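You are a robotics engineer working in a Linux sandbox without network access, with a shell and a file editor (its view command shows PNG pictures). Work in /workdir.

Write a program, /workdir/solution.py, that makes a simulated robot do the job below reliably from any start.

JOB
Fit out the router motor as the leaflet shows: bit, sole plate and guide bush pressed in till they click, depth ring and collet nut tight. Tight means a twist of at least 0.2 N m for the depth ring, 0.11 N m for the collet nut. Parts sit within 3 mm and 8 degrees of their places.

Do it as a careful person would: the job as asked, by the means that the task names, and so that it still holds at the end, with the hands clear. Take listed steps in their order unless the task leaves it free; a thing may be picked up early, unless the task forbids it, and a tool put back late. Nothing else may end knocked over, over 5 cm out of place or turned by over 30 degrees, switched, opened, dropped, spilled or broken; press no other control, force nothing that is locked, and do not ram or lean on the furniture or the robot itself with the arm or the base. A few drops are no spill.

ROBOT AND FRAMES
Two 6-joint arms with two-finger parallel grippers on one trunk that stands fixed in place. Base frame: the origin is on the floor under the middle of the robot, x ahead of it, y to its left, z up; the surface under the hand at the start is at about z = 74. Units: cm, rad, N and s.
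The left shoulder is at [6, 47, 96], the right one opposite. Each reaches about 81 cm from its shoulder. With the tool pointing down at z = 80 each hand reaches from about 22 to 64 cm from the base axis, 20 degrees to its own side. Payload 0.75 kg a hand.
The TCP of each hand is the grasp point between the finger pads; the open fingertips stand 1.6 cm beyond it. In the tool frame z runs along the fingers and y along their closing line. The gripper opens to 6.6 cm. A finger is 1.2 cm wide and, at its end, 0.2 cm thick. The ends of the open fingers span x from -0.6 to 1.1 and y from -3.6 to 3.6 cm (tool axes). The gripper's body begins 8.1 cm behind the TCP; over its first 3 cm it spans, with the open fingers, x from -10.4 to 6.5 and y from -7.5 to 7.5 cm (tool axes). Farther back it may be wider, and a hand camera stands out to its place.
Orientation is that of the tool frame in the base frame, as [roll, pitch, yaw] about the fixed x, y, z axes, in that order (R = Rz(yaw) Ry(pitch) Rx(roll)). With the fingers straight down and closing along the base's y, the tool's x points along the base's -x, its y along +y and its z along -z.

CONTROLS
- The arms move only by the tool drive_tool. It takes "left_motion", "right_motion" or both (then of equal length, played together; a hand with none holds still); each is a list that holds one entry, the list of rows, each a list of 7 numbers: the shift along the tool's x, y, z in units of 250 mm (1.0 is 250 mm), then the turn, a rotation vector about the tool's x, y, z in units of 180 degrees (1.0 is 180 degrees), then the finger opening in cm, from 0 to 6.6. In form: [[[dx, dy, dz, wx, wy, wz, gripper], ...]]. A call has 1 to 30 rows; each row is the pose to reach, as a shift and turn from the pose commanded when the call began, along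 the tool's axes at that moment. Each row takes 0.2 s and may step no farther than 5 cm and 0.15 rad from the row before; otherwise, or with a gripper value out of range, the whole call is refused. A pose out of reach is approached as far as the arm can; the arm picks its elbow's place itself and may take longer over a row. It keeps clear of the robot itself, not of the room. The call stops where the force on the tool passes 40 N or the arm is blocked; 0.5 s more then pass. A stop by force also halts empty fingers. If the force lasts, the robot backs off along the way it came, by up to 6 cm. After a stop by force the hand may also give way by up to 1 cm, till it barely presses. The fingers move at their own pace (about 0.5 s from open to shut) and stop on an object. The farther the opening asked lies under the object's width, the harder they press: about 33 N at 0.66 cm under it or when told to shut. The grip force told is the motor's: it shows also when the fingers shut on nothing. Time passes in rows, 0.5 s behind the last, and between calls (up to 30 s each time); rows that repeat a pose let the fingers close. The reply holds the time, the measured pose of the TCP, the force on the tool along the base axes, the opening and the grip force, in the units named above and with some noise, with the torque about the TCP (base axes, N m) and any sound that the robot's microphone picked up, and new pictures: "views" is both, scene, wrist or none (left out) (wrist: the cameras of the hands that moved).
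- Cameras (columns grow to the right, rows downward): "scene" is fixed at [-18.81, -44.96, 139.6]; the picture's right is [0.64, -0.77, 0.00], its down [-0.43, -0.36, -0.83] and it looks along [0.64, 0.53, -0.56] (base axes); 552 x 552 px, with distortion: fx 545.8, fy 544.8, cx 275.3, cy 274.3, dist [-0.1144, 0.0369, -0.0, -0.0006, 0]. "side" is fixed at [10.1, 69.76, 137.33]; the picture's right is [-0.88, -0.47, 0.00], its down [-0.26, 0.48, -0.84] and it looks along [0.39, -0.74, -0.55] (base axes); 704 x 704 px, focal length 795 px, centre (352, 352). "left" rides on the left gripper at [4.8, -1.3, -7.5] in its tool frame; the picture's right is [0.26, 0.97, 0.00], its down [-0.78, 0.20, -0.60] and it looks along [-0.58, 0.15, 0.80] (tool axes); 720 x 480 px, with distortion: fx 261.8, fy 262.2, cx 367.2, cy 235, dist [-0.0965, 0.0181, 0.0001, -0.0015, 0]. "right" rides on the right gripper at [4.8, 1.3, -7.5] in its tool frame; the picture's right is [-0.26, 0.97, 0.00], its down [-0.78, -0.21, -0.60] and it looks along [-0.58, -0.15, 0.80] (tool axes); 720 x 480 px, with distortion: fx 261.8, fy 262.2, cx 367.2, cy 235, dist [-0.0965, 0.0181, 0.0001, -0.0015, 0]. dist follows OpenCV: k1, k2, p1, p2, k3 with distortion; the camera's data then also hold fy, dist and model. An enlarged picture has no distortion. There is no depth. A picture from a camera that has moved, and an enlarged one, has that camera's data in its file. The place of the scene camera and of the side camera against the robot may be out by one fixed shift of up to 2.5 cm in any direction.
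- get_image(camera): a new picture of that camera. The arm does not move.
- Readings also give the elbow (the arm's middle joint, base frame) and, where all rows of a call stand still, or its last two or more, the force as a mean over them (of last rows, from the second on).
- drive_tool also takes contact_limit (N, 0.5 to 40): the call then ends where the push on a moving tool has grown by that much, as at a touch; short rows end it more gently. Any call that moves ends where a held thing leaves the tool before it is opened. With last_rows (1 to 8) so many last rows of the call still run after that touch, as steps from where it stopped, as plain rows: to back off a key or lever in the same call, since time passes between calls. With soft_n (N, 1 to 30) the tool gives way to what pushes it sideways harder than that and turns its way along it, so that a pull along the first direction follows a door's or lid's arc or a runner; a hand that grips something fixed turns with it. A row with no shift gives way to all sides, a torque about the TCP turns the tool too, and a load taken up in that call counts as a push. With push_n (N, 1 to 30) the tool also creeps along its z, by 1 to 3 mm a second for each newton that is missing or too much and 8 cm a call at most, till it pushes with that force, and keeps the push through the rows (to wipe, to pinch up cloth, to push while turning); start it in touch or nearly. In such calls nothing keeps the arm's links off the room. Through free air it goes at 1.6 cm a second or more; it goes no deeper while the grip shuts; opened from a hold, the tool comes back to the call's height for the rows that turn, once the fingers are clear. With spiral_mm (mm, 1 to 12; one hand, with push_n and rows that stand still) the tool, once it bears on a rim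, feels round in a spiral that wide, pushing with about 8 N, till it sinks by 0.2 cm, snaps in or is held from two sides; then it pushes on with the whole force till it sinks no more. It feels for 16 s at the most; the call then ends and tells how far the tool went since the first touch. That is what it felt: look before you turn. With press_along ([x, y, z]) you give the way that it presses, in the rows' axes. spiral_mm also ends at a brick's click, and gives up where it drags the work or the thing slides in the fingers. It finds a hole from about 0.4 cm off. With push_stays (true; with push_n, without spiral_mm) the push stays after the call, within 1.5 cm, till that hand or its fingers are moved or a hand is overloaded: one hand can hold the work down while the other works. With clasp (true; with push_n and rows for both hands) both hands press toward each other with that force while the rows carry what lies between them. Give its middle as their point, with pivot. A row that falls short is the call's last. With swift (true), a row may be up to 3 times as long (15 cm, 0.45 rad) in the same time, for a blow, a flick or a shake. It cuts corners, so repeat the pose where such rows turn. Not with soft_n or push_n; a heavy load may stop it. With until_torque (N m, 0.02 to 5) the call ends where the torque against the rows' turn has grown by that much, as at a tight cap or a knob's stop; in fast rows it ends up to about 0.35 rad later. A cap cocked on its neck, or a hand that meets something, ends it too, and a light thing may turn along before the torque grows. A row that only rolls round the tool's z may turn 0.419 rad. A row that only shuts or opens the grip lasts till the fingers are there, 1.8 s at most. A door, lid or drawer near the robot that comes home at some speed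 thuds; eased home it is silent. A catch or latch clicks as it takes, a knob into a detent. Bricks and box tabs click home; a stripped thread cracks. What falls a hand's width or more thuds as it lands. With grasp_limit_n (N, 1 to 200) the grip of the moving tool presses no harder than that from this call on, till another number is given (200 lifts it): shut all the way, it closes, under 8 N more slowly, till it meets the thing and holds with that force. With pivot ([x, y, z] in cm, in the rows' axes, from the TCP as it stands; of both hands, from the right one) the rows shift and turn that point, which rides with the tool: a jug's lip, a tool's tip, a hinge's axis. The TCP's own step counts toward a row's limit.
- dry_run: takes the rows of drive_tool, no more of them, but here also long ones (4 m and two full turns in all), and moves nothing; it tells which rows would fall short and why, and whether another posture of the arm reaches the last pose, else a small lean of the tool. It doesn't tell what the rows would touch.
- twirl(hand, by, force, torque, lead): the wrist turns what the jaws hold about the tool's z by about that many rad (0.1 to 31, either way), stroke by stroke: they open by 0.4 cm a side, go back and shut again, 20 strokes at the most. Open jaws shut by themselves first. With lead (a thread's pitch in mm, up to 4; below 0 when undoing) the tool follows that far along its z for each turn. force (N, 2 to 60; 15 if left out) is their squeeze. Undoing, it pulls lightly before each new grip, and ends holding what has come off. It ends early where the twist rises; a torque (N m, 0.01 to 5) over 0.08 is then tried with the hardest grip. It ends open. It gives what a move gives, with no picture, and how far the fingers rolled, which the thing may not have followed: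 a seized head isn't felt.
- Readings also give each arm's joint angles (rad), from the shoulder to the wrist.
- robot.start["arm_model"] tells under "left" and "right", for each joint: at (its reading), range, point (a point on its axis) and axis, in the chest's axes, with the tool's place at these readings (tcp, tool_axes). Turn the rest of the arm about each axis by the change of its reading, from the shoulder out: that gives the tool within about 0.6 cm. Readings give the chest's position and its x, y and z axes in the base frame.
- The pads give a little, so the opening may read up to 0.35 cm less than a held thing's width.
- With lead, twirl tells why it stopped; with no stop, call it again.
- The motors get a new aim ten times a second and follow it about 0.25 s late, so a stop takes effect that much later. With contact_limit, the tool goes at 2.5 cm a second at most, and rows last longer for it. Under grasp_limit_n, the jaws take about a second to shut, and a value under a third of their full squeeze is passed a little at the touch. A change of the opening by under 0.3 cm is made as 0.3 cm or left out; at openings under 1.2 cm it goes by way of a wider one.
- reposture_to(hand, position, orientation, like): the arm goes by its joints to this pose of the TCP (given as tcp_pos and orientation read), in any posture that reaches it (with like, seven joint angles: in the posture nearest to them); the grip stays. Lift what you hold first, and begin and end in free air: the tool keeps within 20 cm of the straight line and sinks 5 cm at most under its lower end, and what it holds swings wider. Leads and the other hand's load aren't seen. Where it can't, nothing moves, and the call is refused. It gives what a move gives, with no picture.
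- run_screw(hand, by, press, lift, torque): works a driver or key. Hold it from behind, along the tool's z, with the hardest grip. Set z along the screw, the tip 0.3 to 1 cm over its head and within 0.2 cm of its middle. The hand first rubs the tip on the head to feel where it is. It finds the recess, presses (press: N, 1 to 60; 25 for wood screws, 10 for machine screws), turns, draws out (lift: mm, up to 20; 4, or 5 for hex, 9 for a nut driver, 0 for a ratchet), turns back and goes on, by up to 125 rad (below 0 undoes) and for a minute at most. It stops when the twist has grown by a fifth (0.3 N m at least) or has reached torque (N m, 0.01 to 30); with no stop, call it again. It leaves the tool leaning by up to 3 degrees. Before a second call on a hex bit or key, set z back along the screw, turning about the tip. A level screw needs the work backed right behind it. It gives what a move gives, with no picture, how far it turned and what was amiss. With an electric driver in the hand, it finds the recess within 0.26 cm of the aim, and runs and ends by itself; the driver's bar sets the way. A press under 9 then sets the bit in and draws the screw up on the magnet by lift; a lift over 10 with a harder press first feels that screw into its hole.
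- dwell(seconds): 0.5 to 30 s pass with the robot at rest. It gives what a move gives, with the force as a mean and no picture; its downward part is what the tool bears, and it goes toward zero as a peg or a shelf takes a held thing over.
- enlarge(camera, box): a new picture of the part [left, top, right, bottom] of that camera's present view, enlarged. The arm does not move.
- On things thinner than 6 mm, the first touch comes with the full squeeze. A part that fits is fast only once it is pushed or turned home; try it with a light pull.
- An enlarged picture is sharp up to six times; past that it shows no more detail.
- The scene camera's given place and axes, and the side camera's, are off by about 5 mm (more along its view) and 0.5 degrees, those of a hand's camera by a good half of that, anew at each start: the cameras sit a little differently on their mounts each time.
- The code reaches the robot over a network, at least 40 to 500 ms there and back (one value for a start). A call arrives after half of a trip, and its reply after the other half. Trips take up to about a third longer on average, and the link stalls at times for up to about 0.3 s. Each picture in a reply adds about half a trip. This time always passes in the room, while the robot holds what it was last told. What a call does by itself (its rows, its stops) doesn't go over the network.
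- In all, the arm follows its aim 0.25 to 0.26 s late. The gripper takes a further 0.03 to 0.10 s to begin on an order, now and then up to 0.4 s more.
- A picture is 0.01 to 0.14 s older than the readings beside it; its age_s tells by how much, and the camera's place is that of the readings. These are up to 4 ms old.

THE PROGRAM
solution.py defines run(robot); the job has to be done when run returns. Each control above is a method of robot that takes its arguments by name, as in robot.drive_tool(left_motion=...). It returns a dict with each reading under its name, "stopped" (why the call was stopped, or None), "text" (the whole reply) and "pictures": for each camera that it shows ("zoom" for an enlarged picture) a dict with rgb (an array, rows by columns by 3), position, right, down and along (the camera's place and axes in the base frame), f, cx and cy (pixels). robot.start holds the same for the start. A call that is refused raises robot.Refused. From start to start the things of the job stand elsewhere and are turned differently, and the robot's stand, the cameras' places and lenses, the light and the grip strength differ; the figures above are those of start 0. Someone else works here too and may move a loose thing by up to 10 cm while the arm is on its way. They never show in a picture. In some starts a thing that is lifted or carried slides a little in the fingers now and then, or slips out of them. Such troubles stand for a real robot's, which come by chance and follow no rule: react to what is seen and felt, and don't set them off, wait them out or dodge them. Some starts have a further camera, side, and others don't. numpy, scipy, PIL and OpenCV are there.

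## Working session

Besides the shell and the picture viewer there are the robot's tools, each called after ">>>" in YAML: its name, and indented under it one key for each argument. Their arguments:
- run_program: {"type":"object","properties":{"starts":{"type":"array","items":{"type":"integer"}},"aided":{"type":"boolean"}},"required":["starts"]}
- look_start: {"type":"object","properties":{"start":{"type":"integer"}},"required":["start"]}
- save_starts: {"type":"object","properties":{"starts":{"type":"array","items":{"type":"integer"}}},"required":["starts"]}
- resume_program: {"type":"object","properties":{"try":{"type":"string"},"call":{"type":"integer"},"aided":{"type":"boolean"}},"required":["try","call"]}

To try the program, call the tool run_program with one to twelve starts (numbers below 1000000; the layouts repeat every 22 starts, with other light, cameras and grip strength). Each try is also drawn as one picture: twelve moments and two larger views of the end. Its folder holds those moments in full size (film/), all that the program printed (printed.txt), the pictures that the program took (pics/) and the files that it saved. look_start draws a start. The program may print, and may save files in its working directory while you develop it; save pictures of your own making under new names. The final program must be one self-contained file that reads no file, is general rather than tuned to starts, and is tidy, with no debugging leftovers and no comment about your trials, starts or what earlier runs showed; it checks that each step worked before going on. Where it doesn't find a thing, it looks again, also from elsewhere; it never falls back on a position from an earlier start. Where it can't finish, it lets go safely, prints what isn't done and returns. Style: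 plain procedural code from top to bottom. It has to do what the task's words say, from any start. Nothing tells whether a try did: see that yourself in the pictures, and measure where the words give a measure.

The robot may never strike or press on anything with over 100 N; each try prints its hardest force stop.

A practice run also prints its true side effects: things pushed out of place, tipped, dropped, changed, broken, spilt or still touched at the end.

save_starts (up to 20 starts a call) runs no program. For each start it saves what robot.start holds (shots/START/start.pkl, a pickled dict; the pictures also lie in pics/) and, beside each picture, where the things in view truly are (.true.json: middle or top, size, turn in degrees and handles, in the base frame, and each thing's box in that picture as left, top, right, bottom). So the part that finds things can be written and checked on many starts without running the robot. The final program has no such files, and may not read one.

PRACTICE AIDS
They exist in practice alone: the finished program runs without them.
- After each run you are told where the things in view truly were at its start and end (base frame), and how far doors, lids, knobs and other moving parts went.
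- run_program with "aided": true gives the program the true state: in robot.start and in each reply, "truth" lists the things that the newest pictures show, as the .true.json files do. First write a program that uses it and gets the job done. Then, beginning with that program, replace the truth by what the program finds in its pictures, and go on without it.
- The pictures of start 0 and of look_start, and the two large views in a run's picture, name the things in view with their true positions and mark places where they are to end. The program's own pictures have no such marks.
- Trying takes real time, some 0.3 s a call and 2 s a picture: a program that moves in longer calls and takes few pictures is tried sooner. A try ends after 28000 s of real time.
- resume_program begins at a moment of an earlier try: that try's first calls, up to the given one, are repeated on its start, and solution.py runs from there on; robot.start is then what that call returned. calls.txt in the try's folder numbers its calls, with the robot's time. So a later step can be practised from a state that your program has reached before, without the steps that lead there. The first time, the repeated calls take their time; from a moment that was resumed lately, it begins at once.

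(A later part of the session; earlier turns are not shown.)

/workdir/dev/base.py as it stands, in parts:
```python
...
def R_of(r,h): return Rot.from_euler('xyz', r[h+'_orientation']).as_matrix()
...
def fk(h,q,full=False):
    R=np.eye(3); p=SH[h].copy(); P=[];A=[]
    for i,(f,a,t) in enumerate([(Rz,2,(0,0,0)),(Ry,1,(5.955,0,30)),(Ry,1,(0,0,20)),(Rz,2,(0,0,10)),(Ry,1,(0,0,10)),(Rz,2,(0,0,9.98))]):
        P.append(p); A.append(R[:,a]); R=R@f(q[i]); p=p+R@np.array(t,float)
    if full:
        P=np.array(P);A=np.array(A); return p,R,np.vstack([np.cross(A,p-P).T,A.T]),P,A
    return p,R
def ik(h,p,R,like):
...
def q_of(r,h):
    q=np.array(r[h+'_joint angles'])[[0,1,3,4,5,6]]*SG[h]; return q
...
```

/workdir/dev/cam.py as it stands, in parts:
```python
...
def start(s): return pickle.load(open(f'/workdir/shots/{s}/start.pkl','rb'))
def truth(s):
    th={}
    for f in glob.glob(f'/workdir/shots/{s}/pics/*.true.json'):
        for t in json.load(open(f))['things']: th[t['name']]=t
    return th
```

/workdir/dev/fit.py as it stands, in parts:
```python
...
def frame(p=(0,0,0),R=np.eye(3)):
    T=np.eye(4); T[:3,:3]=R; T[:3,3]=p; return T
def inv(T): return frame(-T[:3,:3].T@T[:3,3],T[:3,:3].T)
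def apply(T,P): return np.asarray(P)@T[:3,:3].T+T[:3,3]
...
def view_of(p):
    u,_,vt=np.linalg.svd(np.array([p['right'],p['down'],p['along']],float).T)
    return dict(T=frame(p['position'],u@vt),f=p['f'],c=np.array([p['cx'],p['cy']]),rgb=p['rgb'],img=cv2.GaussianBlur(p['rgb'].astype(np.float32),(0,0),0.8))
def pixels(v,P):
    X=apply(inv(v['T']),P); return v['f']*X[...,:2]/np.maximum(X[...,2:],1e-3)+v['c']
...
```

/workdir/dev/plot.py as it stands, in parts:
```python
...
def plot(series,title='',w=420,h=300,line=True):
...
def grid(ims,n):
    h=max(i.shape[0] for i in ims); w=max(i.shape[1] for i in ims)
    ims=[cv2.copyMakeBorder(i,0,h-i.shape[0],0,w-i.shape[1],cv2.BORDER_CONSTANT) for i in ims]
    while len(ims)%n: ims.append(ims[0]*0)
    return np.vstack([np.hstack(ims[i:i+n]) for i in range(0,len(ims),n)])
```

View /workdir/start0/pics/000_scene.png

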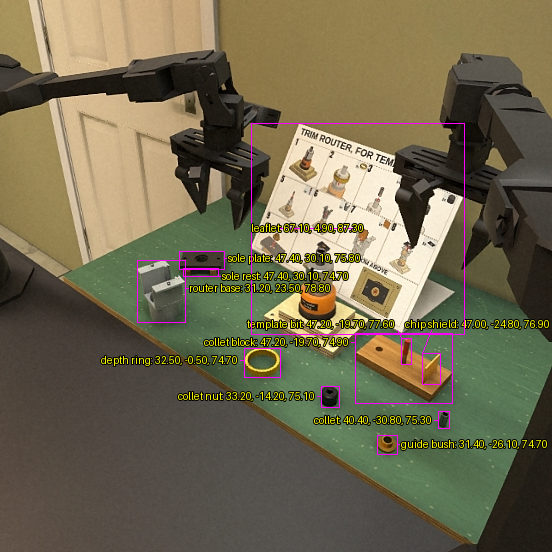

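View /workdir/start0/pics/000_side.png

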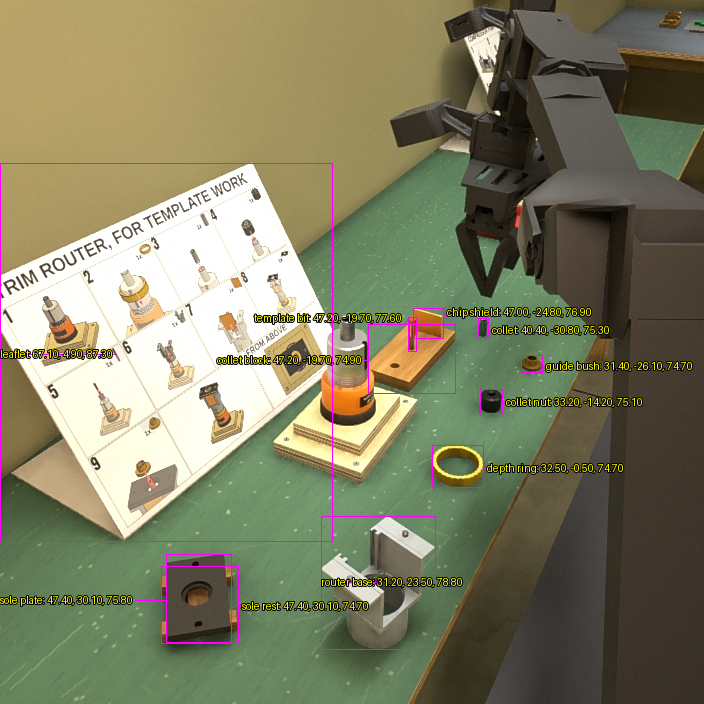

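View /workdir/tmp/l1.png

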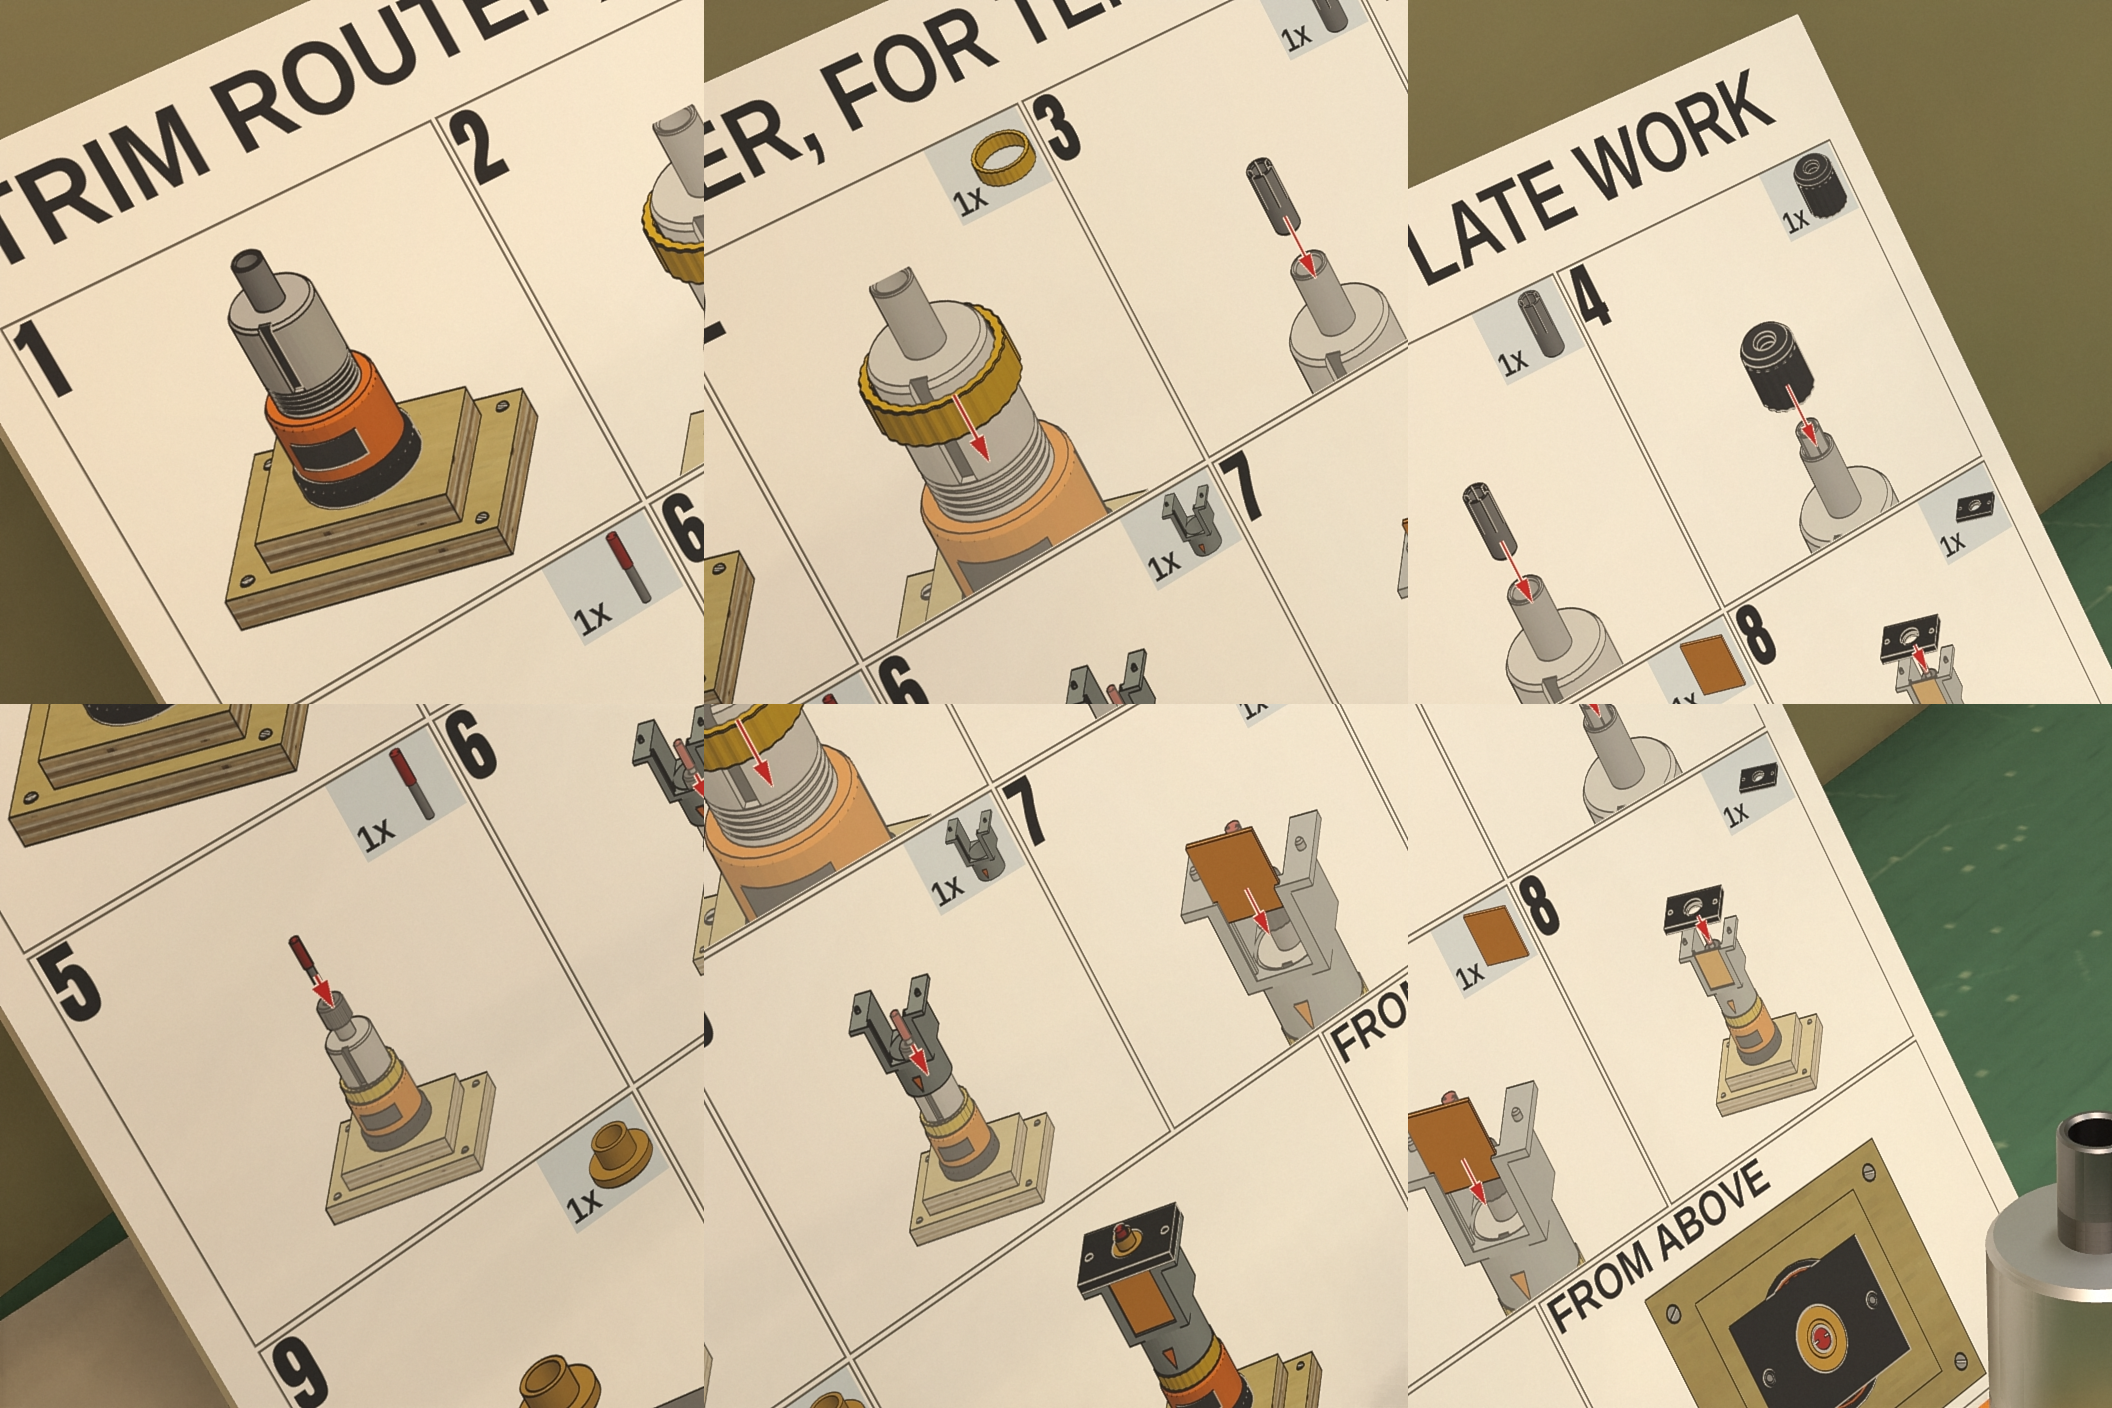

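```bash
cd /workdir && ls -la runs/*/ | head -80; cat dev/exp2.py; head -c 1500 runs/006_start0/printed.txt; head -20 runs/006_start0/calls.txt
```

```text
runs/003_start0/:
total 8612
drwxr-xr-x 4 agent agent   4096 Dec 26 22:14 .
drwxr-xr-x 7 agent agent   4096 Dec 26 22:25 ..
-rw-r--r-- 1 agent agent    212 Jan  1  1970 calls.txt
drwxr-xr-x 2 agent agent   4096 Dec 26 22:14 film
-rw-r--r-- 1 agent agent 679121 Jan  1  1970 film.png
drwxr-xr-x 2 agent agent   4096 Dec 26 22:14 pics
-rw-r--r-- 1 agent agent   3978 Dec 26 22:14 printed.txt
-rw-r--r-- 1 agent agent    680 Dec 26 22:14 solution.py
-rw-r--r-- 1 agent agent 663015 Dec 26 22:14 z_a.png
-rw-r--r-- 1 agent agent 669975 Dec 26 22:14 z_b.png
-rw-r--r-- 1 agent agent 541124 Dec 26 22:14 z_base.png
-rw-r--r-- 1 agent agent 564189 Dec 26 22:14 z_block.png
-rw-r--r-- 1 agent agent 614498 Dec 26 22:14 z_c.png
-rw-r--r-- 1 agent agent 638613 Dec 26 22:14 z_d.png
-rw-r--r-- 1 agent agent 684305 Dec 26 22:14 z_e.png
-rw-r--r-- 1 agent agent 671725 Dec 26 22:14 z_f.png
-rw-r--r-- 1 agent agent 614988 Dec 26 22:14 z_g.png
-rw-r--r-- 1 agent agent 675638 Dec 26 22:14 z_h.png
-rw-r--r-- 1 agent agent 694334 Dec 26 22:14 z_motor.png
-rw-r--r-- 1 agent agent 560171 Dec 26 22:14 z_small.png
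-rw-r--r-- 1 agent agent 492347 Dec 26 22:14 z_sole.png

runs/004_start0/:
total 18460
drwxr-xr-x 4 agent agent     4096 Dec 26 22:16 .
drwxr-xr-x 7 agent agent     4096 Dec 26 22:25 ..
-rw-r--r-- 1 agent agent     1875 Jan  1  1970 calls.txt
drwxr-xr-x 2 agent agent     4096 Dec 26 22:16 film
-rw-r--r-- 1 agent agent  1053981 Jan  1  1970 film.png
-rw-r--r-- 1 agent agent 17802500 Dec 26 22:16 log.pkl
drwxr-xr-x 2 agent agent     4096 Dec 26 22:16 pics
-rw-r--r-- 1 agent agent    13633 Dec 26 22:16 printed.txt
-rw-r--r-- 1 agent agent     2342 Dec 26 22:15 solution.py

runs/006_start0/:
total 1576
drwxr-xr-x 4 agent agent   4096 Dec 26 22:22 .
drwxr-xr-x 7 agent agent   4096 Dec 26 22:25 ..
-rw-r--r-- 1 agent agent   7424 Jan  1  1970 calls.txt
drwxr-xr-x 2 agent agent   4096 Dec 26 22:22 film
-rw-r--r-- 1 agent agent 948010 Jan  1  1970 film.png
-rw-r--r-- 1 agent agent 624580 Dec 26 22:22 log.pkl
drwxr-xr-x 2 agent agent   4096 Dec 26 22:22 pics
-rw-r--r-- 1 agent agent   1355 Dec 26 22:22 printed.txt
-rw-r--r-- 1 agent agent   4365 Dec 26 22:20 solution.py

runs/007_start0/:
total 724
drwxr-xr-x 4 agent agent   4096 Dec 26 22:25 .
drwxr-xr-x 7 agent agent   4096 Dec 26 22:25 ..
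-rw-r--r-- 1 agent agent     21 Jan  1  1970 calls.txt
drwxr-xr-x 2 agent agent   4096 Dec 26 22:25 film
-rw-r--r-- 1 agent agent 707062 Jan  1  1970 film.png
drwxr-xr-x 2 agent agent   4096 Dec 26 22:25 pics
-rw-r--r-- 1 agent agent    753 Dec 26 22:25 printed.txt
-rw-r--r-- 1 agent agent   7388 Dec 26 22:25 solution.py

runs/008_start0/:
total 59704
drwxr-xr-x 4 agent agent     4096 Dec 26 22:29 .
drwxr-xr-x 7 agent agent     4096 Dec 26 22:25 ..
-rw-r--r-- 1 agent agent     4465 Jan  1  1970 calls.txt
drwxr-xr-x 2 agent agent     4096 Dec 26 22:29 film
-rw-r--r-- 1 agent agent  1025786 Jan  1  1970 film.png
-rw-r--r-- 1 agent agent  8929380 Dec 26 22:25 grip.pkl
drwxr-xr-x 2 agent agent     4096 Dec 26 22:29 pics
-rw-r--r-- 1 agent agent    14599 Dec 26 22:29 printed.txt
-rw-r--r-- 1 agent agent 51122790 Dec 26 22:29 shots.pkl
-rw-r--r-- 1 agent agent     7388 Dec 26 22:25 solution.py
def run(robot):
    L=Arm(robot,'left'); Rr=Arm(robot,'right')
    Rr.post([32,-25,104],tool(0,0))
    L.post([38,10,98],tool(-45*D,45*D))
    q0=ik('left',L.p,L.R,q_of(L.r,'left')); print(q0,q_of(L.r,'left'))
    for j in range(6):
        st=0.003 if j<3 else 0.005
        for k in list(range(1,11))+list(range(9,-11,-1))+list(range(-9,11))+[0]:
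            q=q0.copy(); q[j]+=st*k
            L.go(*fk('left',q),tag='j%d'%j,quiet=True); LOG[-1]['q']=q
    pickle.dump(LOG,open('log.pkl','wb'))
    L.post([36,8,100],tool(0,0))
    Rr.post([36,-12,106],tool(90*D,80*D))
    for a,g in ((0,6.6),(90,6.6),(90,3),(90,0),(45,0),(0,0)):
        L.go(L.p,tool(a*D,0),g=g,hold=4)
        robot.get_image(camera='right'); robot.get_image(camera='left')
        robot.enlarge(camera='scene',box=[100,40,380,320])
post right cmd [ 32. -25. 104.] err [ 0.33  0.03 -0.95] [-1.18  1.32 -0.02] F [3.3, 1.5, 0.5] [-0.07, 0.06, 0.04] None t 1.0 []
post left cmd [38. 10. 98.] err [-0.09 -0.1  -1.75] [1.78 1.57 0.13] F [2.3, -3.4, -1.1] [0.1, 0.09, 0.04] None t 3.5 []
[-0.887  0.069  1.965  0.221  0.333 -0.282] [-0.89   0.106  1.96   0.222  0.346 -0.286]
post left cmd [ 36.   8. 100.] err [ 0.    0.19 -0.74] [ 0.72  0.69 -0.03] F [-3.3, 4.5, -1.4] [-0.02, -0.06, -0.01] None t 256.8 []
post right cmd [ 36. -12. 106.] err [ 0.07  0.09 -0.09] [-0.29 -0.49 -0.06] F [0.9, 0.4, 0.8] [-0.02, 0.02, -0.1] None t 260.5 []
 left cmd [ 36.   8. 100.] err [ 0.    0.14 -0.71] [ 0.72  0.69 -0.03] F [-1.6, 2.2, -0.9] [-0.03, 0.0, 0.01] None t 262.1 []
 left cmd [ 36.   8. 100.] err [-0.02  0.1  -0.74] [ 0.69  0.72 -0.18] F [-0.7, 1.0, 0.2] [0.0, -0.04, 0.01] None t 267.4 []
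 left cmd [ 36.   8. 100.] err [-0.02  0.08 -0.74] [ 0.69  0.72 -0.18] F [-1.3, 1.1, -0.8] [-0.05, -0.02, 0.0] None t 269.7 []
 left cmd [ 36.   8. 100.] err [-0.03  0.07 -0.74] [ 0.69  0.72 -0.29] F [-1.4, 0.5, 0.0] [-0.07, -0.03, -0.04] None t 272.0 []
 left cmd [ 36.   8. 100.] err [-0.02  0.05 -0.74] [0.71 0.71 0.18] F [-1.2, 1.7, -1.1] [-0.02, -0.04, 0.0] None t 275.6 []
 left cmd [ 36.   8. 100.] err [-0.01  0.06 -0.72] [0.72 0.69 0.32] F [-1.9, 1.3, -0.8] [-0.02, -0.01, 0.02] None t 279.3 []
1 1.0 s reposture_to
2 3.5 s reposture_to
3 4.3 s drive_tool
4 5.1 s drive_tool
5 6.0 s drive_tool
6 6.8 s drive_tool
7 7.5 s drive_tool
8 8.4 s drive_tool
9 9.2 s drive_tool
10 10.3 s drive_tool
11 11.1 s drive_tool
12 11.9 s drive_tool
13 12.7 s drive_tool
14 13.5 s drive_tool
15 14.3 s drive_tool
16 15.1 s drive_tool
17 16.0 s drive_tool
18 16.8 s drive_tool
19 17.6 s drive_tool
20 18.4 s drive_tool
```

```bash
cd /workdir/dev && cat > ../tmp/t.py <<'EOF'
import sys; sys.path.insert(0,'/workdir/dev')
from base import *
from plot import *
L=[l for l in pickle.load(open('/workdir/runs/006_start0/log.pkl','rb')) if 'q' in l]
ims=[]
E=[];T=[];Q=[]
for l in L:
    r=l['r']; h='left'; q=ik(h,np.array(r[h+'_tcp_pos']),R_of(r,h),l['q']); p,R,J,_,_=fk(h,q,True)
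    J=J.copy(); J[:3]/=100
    tau=J.T@np.r_[r[h+'_force'],r[h+'_torque']]; E.append(q_of(r,h)-l['q']); T.append(tau); Q.append(l['q'])
E=np.array(E);T=np.array(T);Q=np.array(Q)
for j in range(6):
    k=[i for i,l in enumerate(L) if l['tag']=='j%d'%j]
    ims.append(plot([(E[k,j],T[k,j])],'tau vs q-cmd j%d'%j)); print(j,np.polyfit(E[k,j],T[k,j],1))
for j in range(6):
    k=[i for i,l in enumerate(L) if l['tag']=='j%d'%j]
    ims.append(plot([(Q[k,j],E[k,j])],'q-cmd vs cmd j%d'%j))
cv2.imwrite('/workdir/tmp/p.png',grid(ims,3))
print(L[0]['r']['text'])
EOF
python ../tmp/t.py
```

```text
0 [32.217 -0.041]
1 [30.348 -0.355]
2 [116.443  -0.465]
3 [-0.066 -0.005]
4 [15.472 -0.01 ]
5 [ 0.62  -0.012]
time: 4.3
left_tcp_pos: [38.05, 10.05, 96.21]
left_orientation: [3.133, 0.744, 2.351]
left_force: [3.1, -3.9, 0.6]
left_torque: [0.15, 0.06, -0.01]
left_opening: 6.6
left_grasp_force: 0.0
left_joint angles: [0.887, 0.105, 0.0, 1.963, -0.218, 0.34, 0.276]
left_elbow: [11.7, 40.01, 125.19]
right_tcp_pos: [32.24, -24.96, 103.0]
right_orientation: [-3.121, -0.023, 3.141]
right_force: [2.7, 1.7, 2.0]
right_torque: [-0.09, 0.08, 0.02]
right_opening: 6.6
right_grasp_force: 0.0
right_joint angles: [0.7, -0.03, 0.0, 1.707, 0.0, 1.496, 0.698]
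right_elbow: [9.91, -43.7, 126.21]
left joints allow a turn about the tool's z of: [3.316, -2.793]
chest position: [0.0, 0.0, 96.01]
chest axes: [[1.0, 0.0, 0.0], [0.0, 1.0, 0.0], [0.0, 0.0, 1.0]]
```

View /workdir/tmp/p.png

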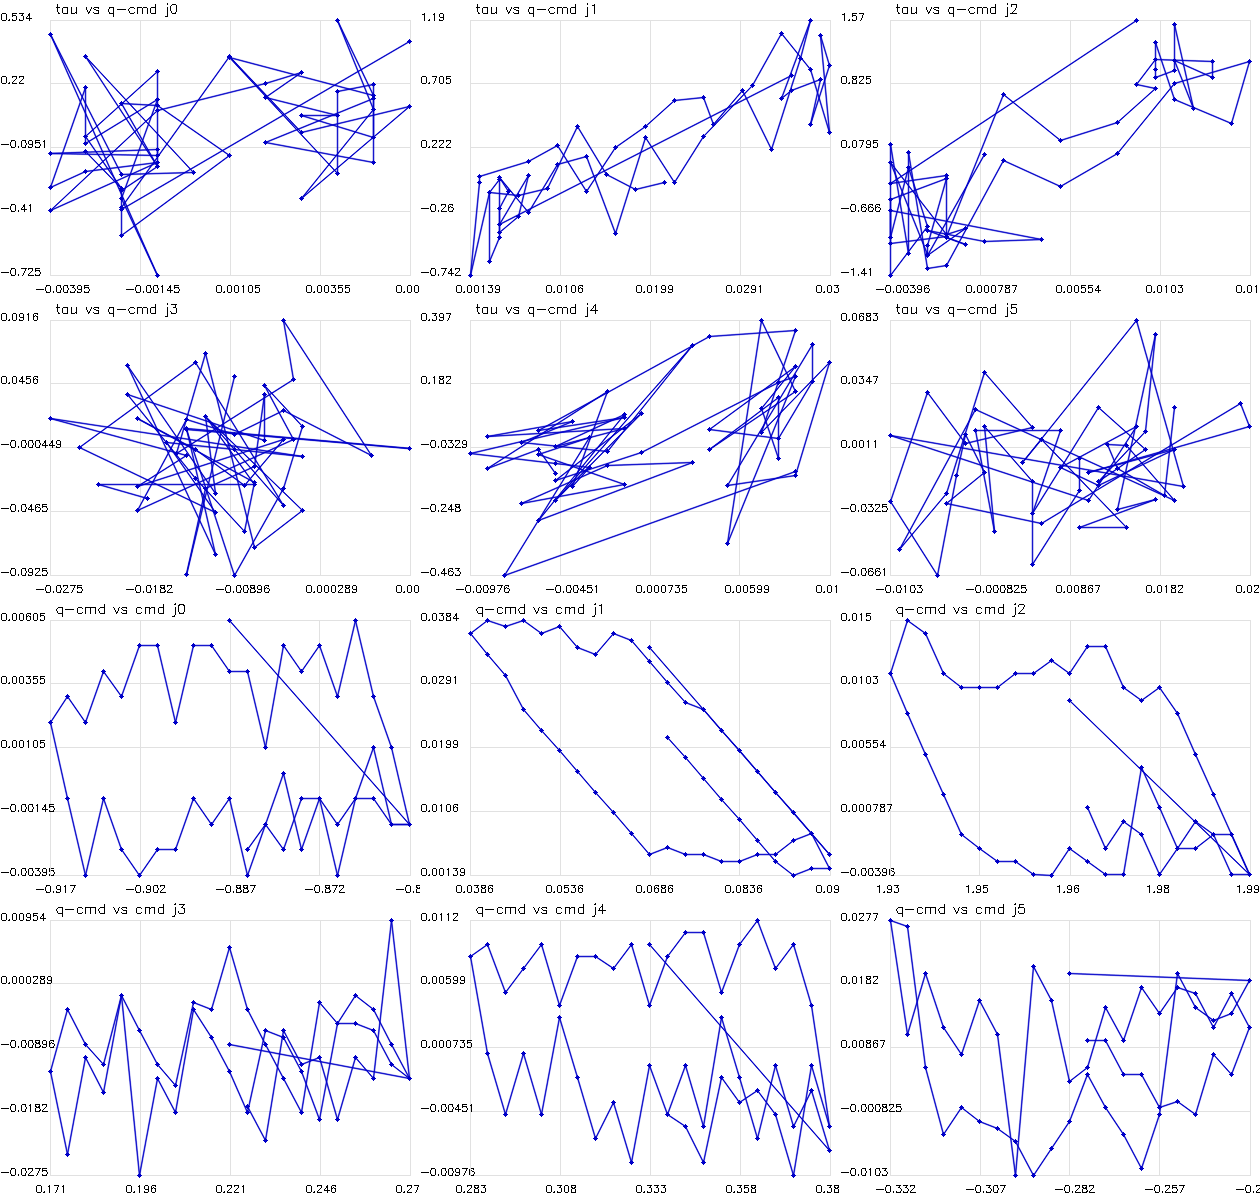

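```bash
cd /workdir/dev && cat > ../tmp/t.py <<'EOF'
import sys; sys.path.insert(0,'/workdir/dev')
from base import *
from plot import *
S=pickle.load(open('/workdir/runs/008_start0/shots.pkl','rb'))
print([(i,s['h'],s['tag']) for i,s in enumerate(S)])
G=pickle.load(open('/workdir/runs/008_start0/grip.pkl','rb'))
a=cv2.imread('/workdir/start0/pics/000_left.png'); b=cv2.imread('/workdir/start0/pics/000_right.png')
g=lambda im:(255*(im/255.)**0.6).astype(np.uint8)
cv2.imwrite('/workdir/tmp/a.png',np.vstack([np.hstack([g(a),g(b)]),cv2.resize(np.hstack([g(G[i]['pic']['rgb'][:,:,::-1]) for i in (1,3,5)]),(1440,480))]))
EOF
python ../tmp/t.py
```

```text
[(0, 'left', 'jig'), (1, 'left', 'jig'), (2, 'left', 'jig'), (3, 'left', 'jig'), (4, 'left', 'jig'), (5, 'left', 'jig'), (6, 'left', 'jig'), (7, 'left', 'jig'), (8, 'left', 'jig'), (9, 'left', 'jig'), (10, 'left', 'jig'), (11, 'left', 'jig'), (12, 'left', 'motor'), (13, 'left', 'motor'), (14, 'left', 'base'), (15, 'left', 'base'), (16, 'left', 'base'), (17, 'left', 'base'), (18, 'left', 'base'), (19, 'left', 'base'), (20, 'left', 'sole'), (21, 'left', 'sole'), (22, 'left', 'sole'), (23, 'left', 'ring'), (24, 'left', 'ring'), (25, 'right', 'jig'), (26, 'right', 'jig'), (27, 'right', 'jig'), (28, 'right', 'jig'), (29, 'right', 'jig'), (30, 'right', 'jig'), (31, 'right', 'jig'), (32, 'right', 'jig'), (33, 'right', 'jig'), (34, 'right', 'jig'), (35, 'right', 'jig'), (36, 'right', 'jig'), (37, 'right', 'motor'), (38, 'right', 'motor'), (39, 'right', 'nut'), (40, 'right', 'nut'), (41, 'right', 'bush'), (42, 'right', 'bush'), (43, 'right', 'collet'), (44, 'right', 'collet'), (45, 'right', 'block'), (46, 'right', 'block'), (47, 'right', 'block'), (48, 'right', 'block')]
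```

View /workdir/tmp/a.png

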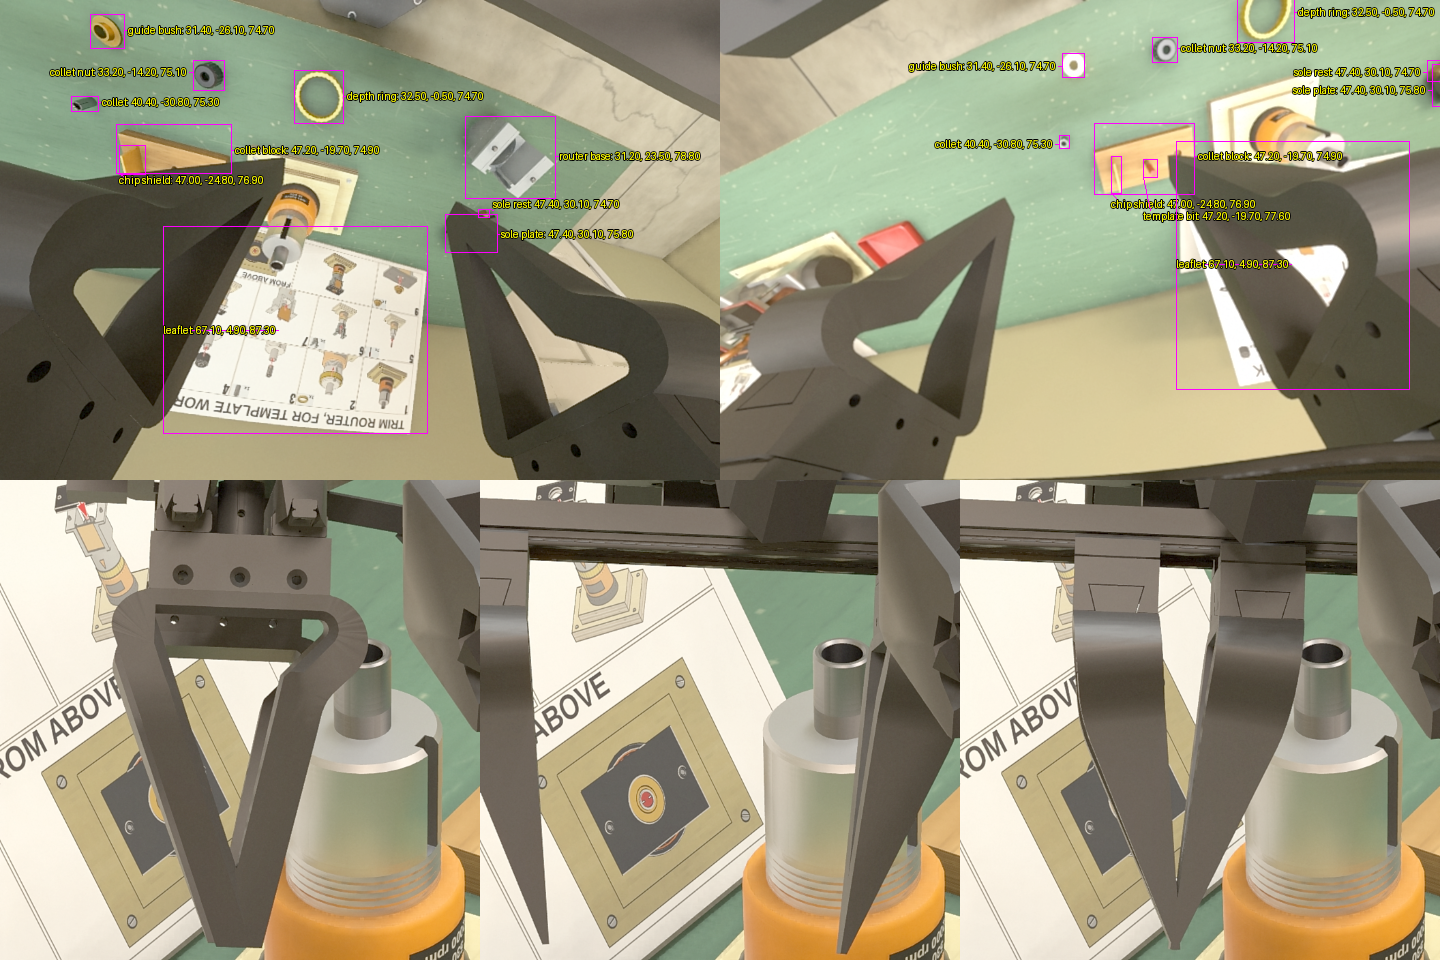

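```bash
cd /workdir/dev && cat > ../tmp/t.py <<'EOF'
import sys; sys.path.insert(0,'/workdir/dev')
from base import *
from fit import *
from plot import *
G=pickle.load(open('/workdir/runs/008_start0/grip.pkl','rb'))
OFF=np.radians([-0.5,-0.13,0.45,3.82,-0.07,-0.77])
ims=[]
for i in (0,2):
    s=G[i]; v=view_of(s['pic']); r=s['r']; q=ik('left',np.array(r['left_tcp_pos']),R_of(r,'left'),q_of(r,'left')); T=frame(*fk('left',q+OFF))
    im=(255*(s['pic']['rgb'][:,:,::-1]/255.)**0.55).astype(np.uint8); im=cv2.resize(im,None,fx=1.4,fy=1.4)
    tip={0:None,2:None}
    for a in range(-12,13,2):
        for z in range(-20,3,2):
            P=[a,0,z] if i==0 else [0,a,z]
            u=pixels(v,apply(T,P))*1.4; cv2.circle(im,tuple(int(k) for k in u),3 if a==0 or z==0 else 2,(0,0,255) if a==0 or z==0 else (255,255,0),-1)
    ims.append(im)
cv2.imwrite('/workdir/tmp/a.png',np.hstack(ims))
EOF
python ../tmp/t.py
```

```text
(no output)
```

View /workdir/tmp/a.png

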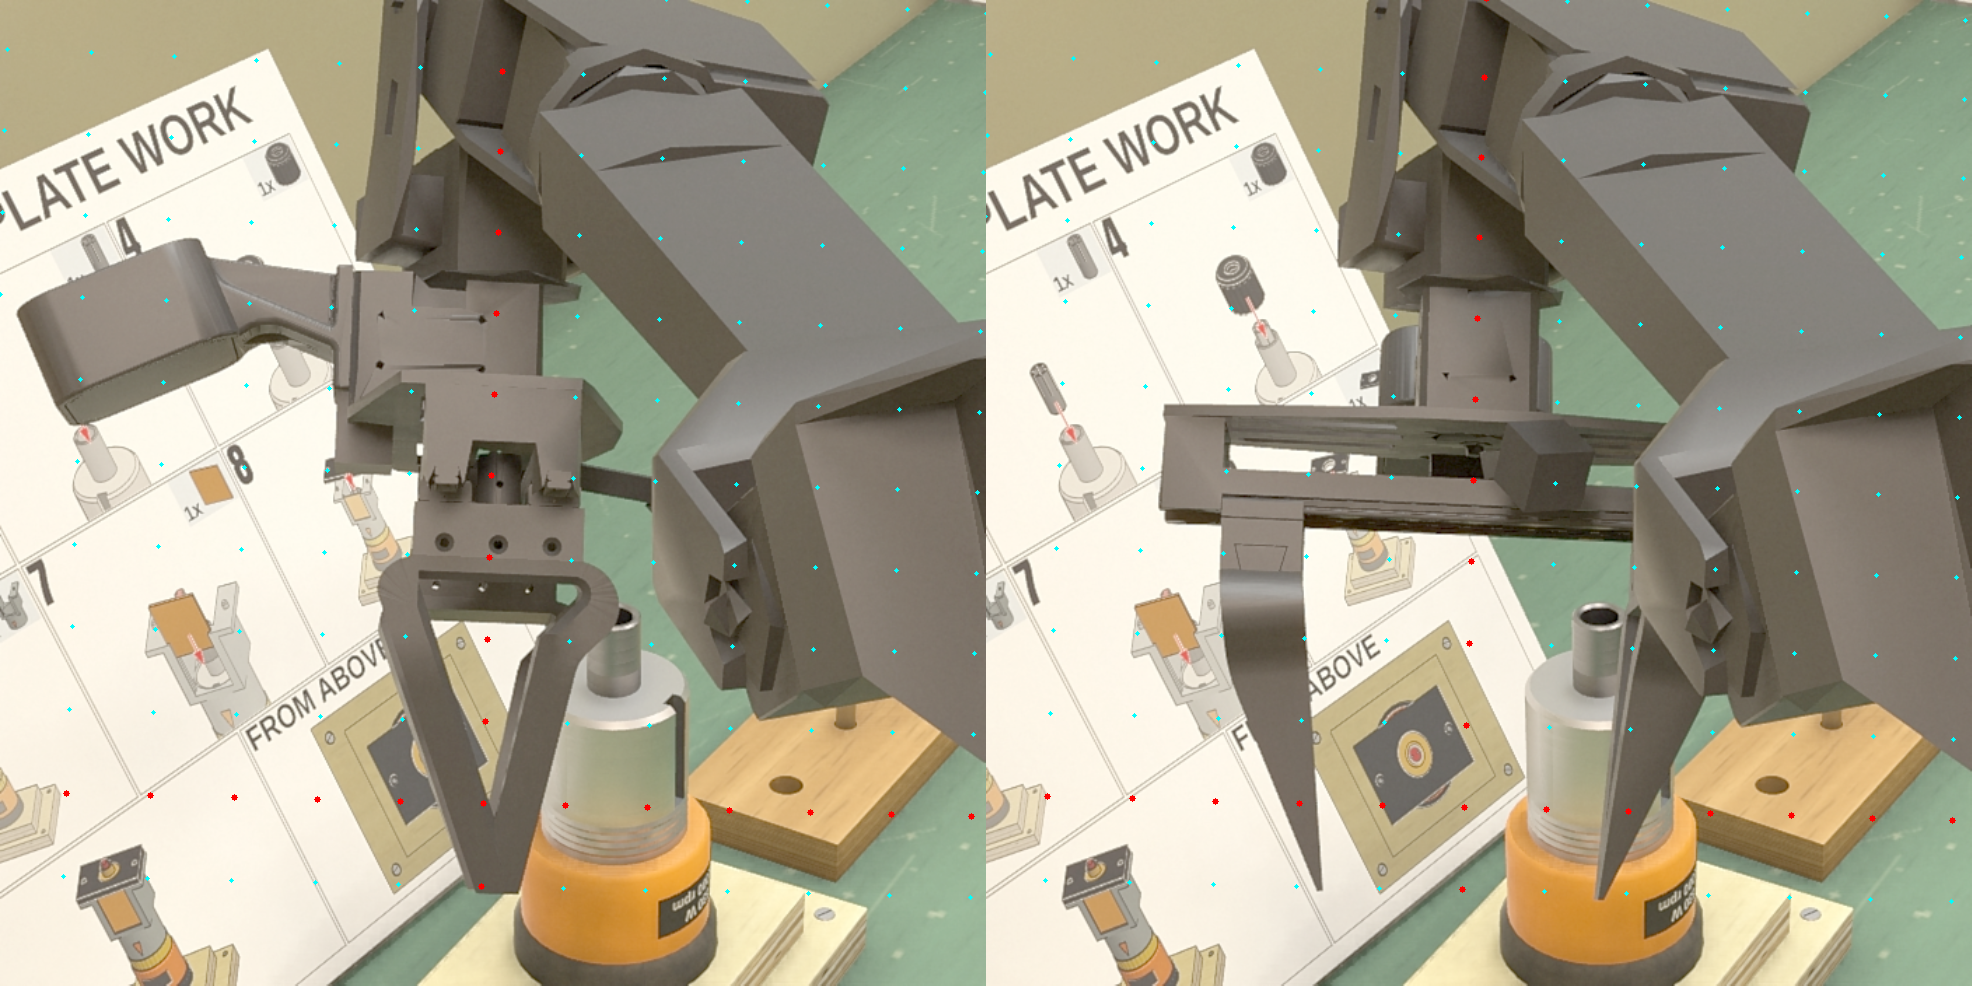

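```bash
cd /workdir/dev && cat > ../tmp/t.py <<'EOF'
import sys; sys.path.insert(0,'/workdir/dev')
from base import *
from fit import *
import cam
S=pickle.load(open('/workdir/runs/008_start0/shots.pkl','rb'))
for i in (0,1,5,12,25,30,40):
    s=S[i]; p=s['pic']; r=s['r']; h=s['h']; T=inv(frame(r[h+'_tcp_pos'],R_of(r,h)))@view_of(p)['T']
    print({k:v for k,v in p.items() if k!='rgb'} if i==0 else '',T[:3,3],T[:3,2],T[:3,0],p['f'],p['cx'],p['cy'])
for s in (0,1,2,5007):
    st=cam.start(s)
    for h in ('left','right'):
        p=st['pictures'][h]; T=inv(frame(st[h+'_tcp_pos'],R_of(st,h)))@view_of(p)['T']; print(s,h,T[:3,3],T[:3,2],T[:3,0],p['f'],p['fy'],p['cx'],p['cy'],p['dist'])
J=pickle.load(open('/workdir/tmp/jigs.pkl','rb'))
for s in range(22):
    t=cam.truth(s).get('leaflet'); print(s,np.round(J[s],1),t and {k:v for k,v in t.items() if k not in('name','box')})
EOF
python ../tmp/t.py
```

```text
{'position': array([ 34.09,  12.2 , 101.5 ]), 'right': array([ 0.52 ,  0.847, -0.112]), 'down': array([ 0.438, -0.152,  0.886]), 'along': array([ 0.733, -0.51 , -0.45 ]), 'f': 449.7, 'cx': 375.6, 'cy': 436.3, 'age_s': 0.038} [ 4.847 -1.262 -7.448] [-0.576  0.154  0.803] [ 0.257  0.966 -0.001] 449.7 375.6 436.3
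 [ 4.851 -1.279 -7.459] [-0.576  0.154  0.803] [ 0.256  0.967 -0.002] 397.5 364.9 395.7
 [ 4.893 -1.297 -7.488] [-0.577  0.157  0.802] [ 0.258  0.966 -0.003] 456.9 368.8 451.8
 [ 4.878 -1.294 -7.456] [-0.577  0.154  0.802] [ 0.257  0.966 -0.001] 713.7 374.2 438.1
 [ 4.917  1.3   -7.421] [-0.578 -0.152  0.802] [-0.255  0.967 -0.001] 459.6 356.8 455.0
 [ 4.878  1.188 -7.484] [-0.577 -0.151  0.803] [-0.256  0.967 -0.001] 457.2 350.8 453.4
 [ 4.922  1.278 -7.461] [-0.578 -0.15   0.802] [-0.254  0.967 -0.002] 1108.0 333.9 507.2
0 left [ 4.872 -1.255 -7.402] [-0.577  0.153  0.802] [ 0.257  0.966 -0.   ] 261.8 262.2 367.2 235.0 [-0.097  0.018  0.    -0.002  0.   ]
0 right [ 4.895  1.269 -7.415] [-0.578 -0.152  0.802] [-0.254  0.967  0.   ] 261.8 262.2 367.2 235.0 [-0.097  0.018  0.    -0.002  0.   ]
1 left [ 4.82  -1.256 -7.404] [-0.577  0.154  0.802] [ 0.256  0.967 -0.001] 261.8 262.2 367.2 235.0 [-0.097  0.018  0.    -0.002  0.   ]
1 right [ 4.72   1.229 -7.441] [-0.577 -0.15   0.803] [-0.255  0.967 -0.002] 261.8 262.2 367.2 235.0 [-0.097  0.018  0.    -0.002  0.   ]
2 left [ 4.83  -1.264 -7.413] [-0.576  0.151  0.803] [0.256 0.967 0.002] 261.8 262.2 367.2 235.0 [-0.097  0.018  0.    -0.002  0.   ]
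2 right [ 4.886  1.234 -7.409] [-0.575 -0.154  0.804] [-0.256  0.967  0.001] 261.8 262.2 367.2 235.0 [-0.097  0.018  0.    -0.002  0.   ]
5007 left [ 4.85  -1.314 -7.418] [-0.577  0.153  0.802] [ 0.256  0.967 -0.001] 261.8 262.2 367.2 235.0 [-0.097  0.018  0.    -0.002  0.   ]
5007 right [ 4.76   1.224 -7.418] [-0.576 -0.152  0.803] [-0.255  0.967 -0.   ] 261.8 262.2 367.2 235.0 [-0.097  0.018  0.    -0.002  0.   ]
0 [47.7  0.6 -0.2] {'centre': [67.1, 4.9, 87.3], 'size': [42.0, 19.3, 26.5], 'yaw': -96.0, 'tilt': 0, 'foot_top_z': [74.0, 100.5]}
1 [45.5  8.5  0.3] None
2 [48.1  0.5 -0. ] None
3 [47.7 -2.5  0.2] {'centre': [69.8, 3.7, 87.3], 'size': [42.0, 19.3, 26.5], 'yaw': -90.0, 'tilt': 0, 'foot_top_z': [74.0, 100.5]}
4 [43.9 -0.8  0.3] {'centre': [61.2, 3.7, 87.3], 'size': [42.0, 19.3, 26.5], 'yaw': -93.0, 'tilt': 0, 'foot_top_z': [74.0, 100.5]}
5 [50.5  4.7 -0.1] None
6 [48.2 -1.   0.4] None
7 [53.4  7.9  0.1] {'centre': [73.1, 17.5, 87.3], 'size': [42.0, 19.3, 26.5], 'yaw': -95.0, 'tilt': 0, 'foot_top_z': [74.0, 100.5]}
8 [43.   9.6  0.2] {'centre': [63.0, 12.8, 87.3], 'size': [42.0, 19.3, 26.5], 'yaw': -92.0, 'tilt': 0, 'foot_top_z': [74.0, 100.5]}
9 [42.7 -1.8  0.3] {'centre': [61.1, -7.8, 87.3], 'size': [42.0, 19.3, 26.5], 'yaw': -90.0, 'tilt': 0, 'foot_top_z': [74.0, 100.5]}
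10 [53.2  2.5 -0.1] {'centre': [71.7, -5.3, 87.3], 'size': [42.0, 19.3, 26.5], 'yaw': -92.0, 'tilt': 0, 'foot_top_z': [74.0, 100.5]}
11 [47.8 -1.8 -0.1] {'centre': [68.3, 3.5, 87.3], 'size': [42.0, 19.3, 26.5], 'yaw': -93.0, 'tilt': 0, 'foot_top_z': [74.0, 100.5]}
12 [58.4  3.1 -0.3] {'centre': [75.6, 12.1, 87.3], 'size': [42.0, 19.3, 26.5], 'yaw': -90.0, 'tilt': 0, 'foot_top_z': [74.0, 100.5]}
13 [52.4  5.  -0.2] None
14 [46.1  3.4  0.1] None
15 [40.5 10.3 -0.5] {'centre': [63.5, 8.5, 87.3], 'size': [42.0, 19.3, 26.5], 'yaw': -92.0, 'tilt': 0, 'foot_top_z': [74.0, 100.5]}
16 [47.4  0.5  0.3] None
17 [48.2 -1.5  0.4] {'centre': [65.9, -2.9, 87.3], 'size': [42.0, 19.3, 26.5], 'yaw': -89.0, 'tilt': 0, 'foot_top_z': [74.0, 100.5]}
18 [49.   4.7 -0. ] {'centre': [68.0, 1.4, 87.3], 'size': [42.0, 19.3, 26.5], 'yaw': -89.0, 'tilt': 0, 'foot_top_z': [74.0, 100.5]}
19 [47.5 -3.8 -0.2] None
20 [53.9 -0.2  0.2] {'centre': [71.6, 6.1, 87.3], 'size': [42.0, 19.3, 26.5], 'yaw': -88.0, 'tilt': 0, 'foot_top_z': [74.0, 100.5]}
21 [51.5 -4.7  0.1] None
```

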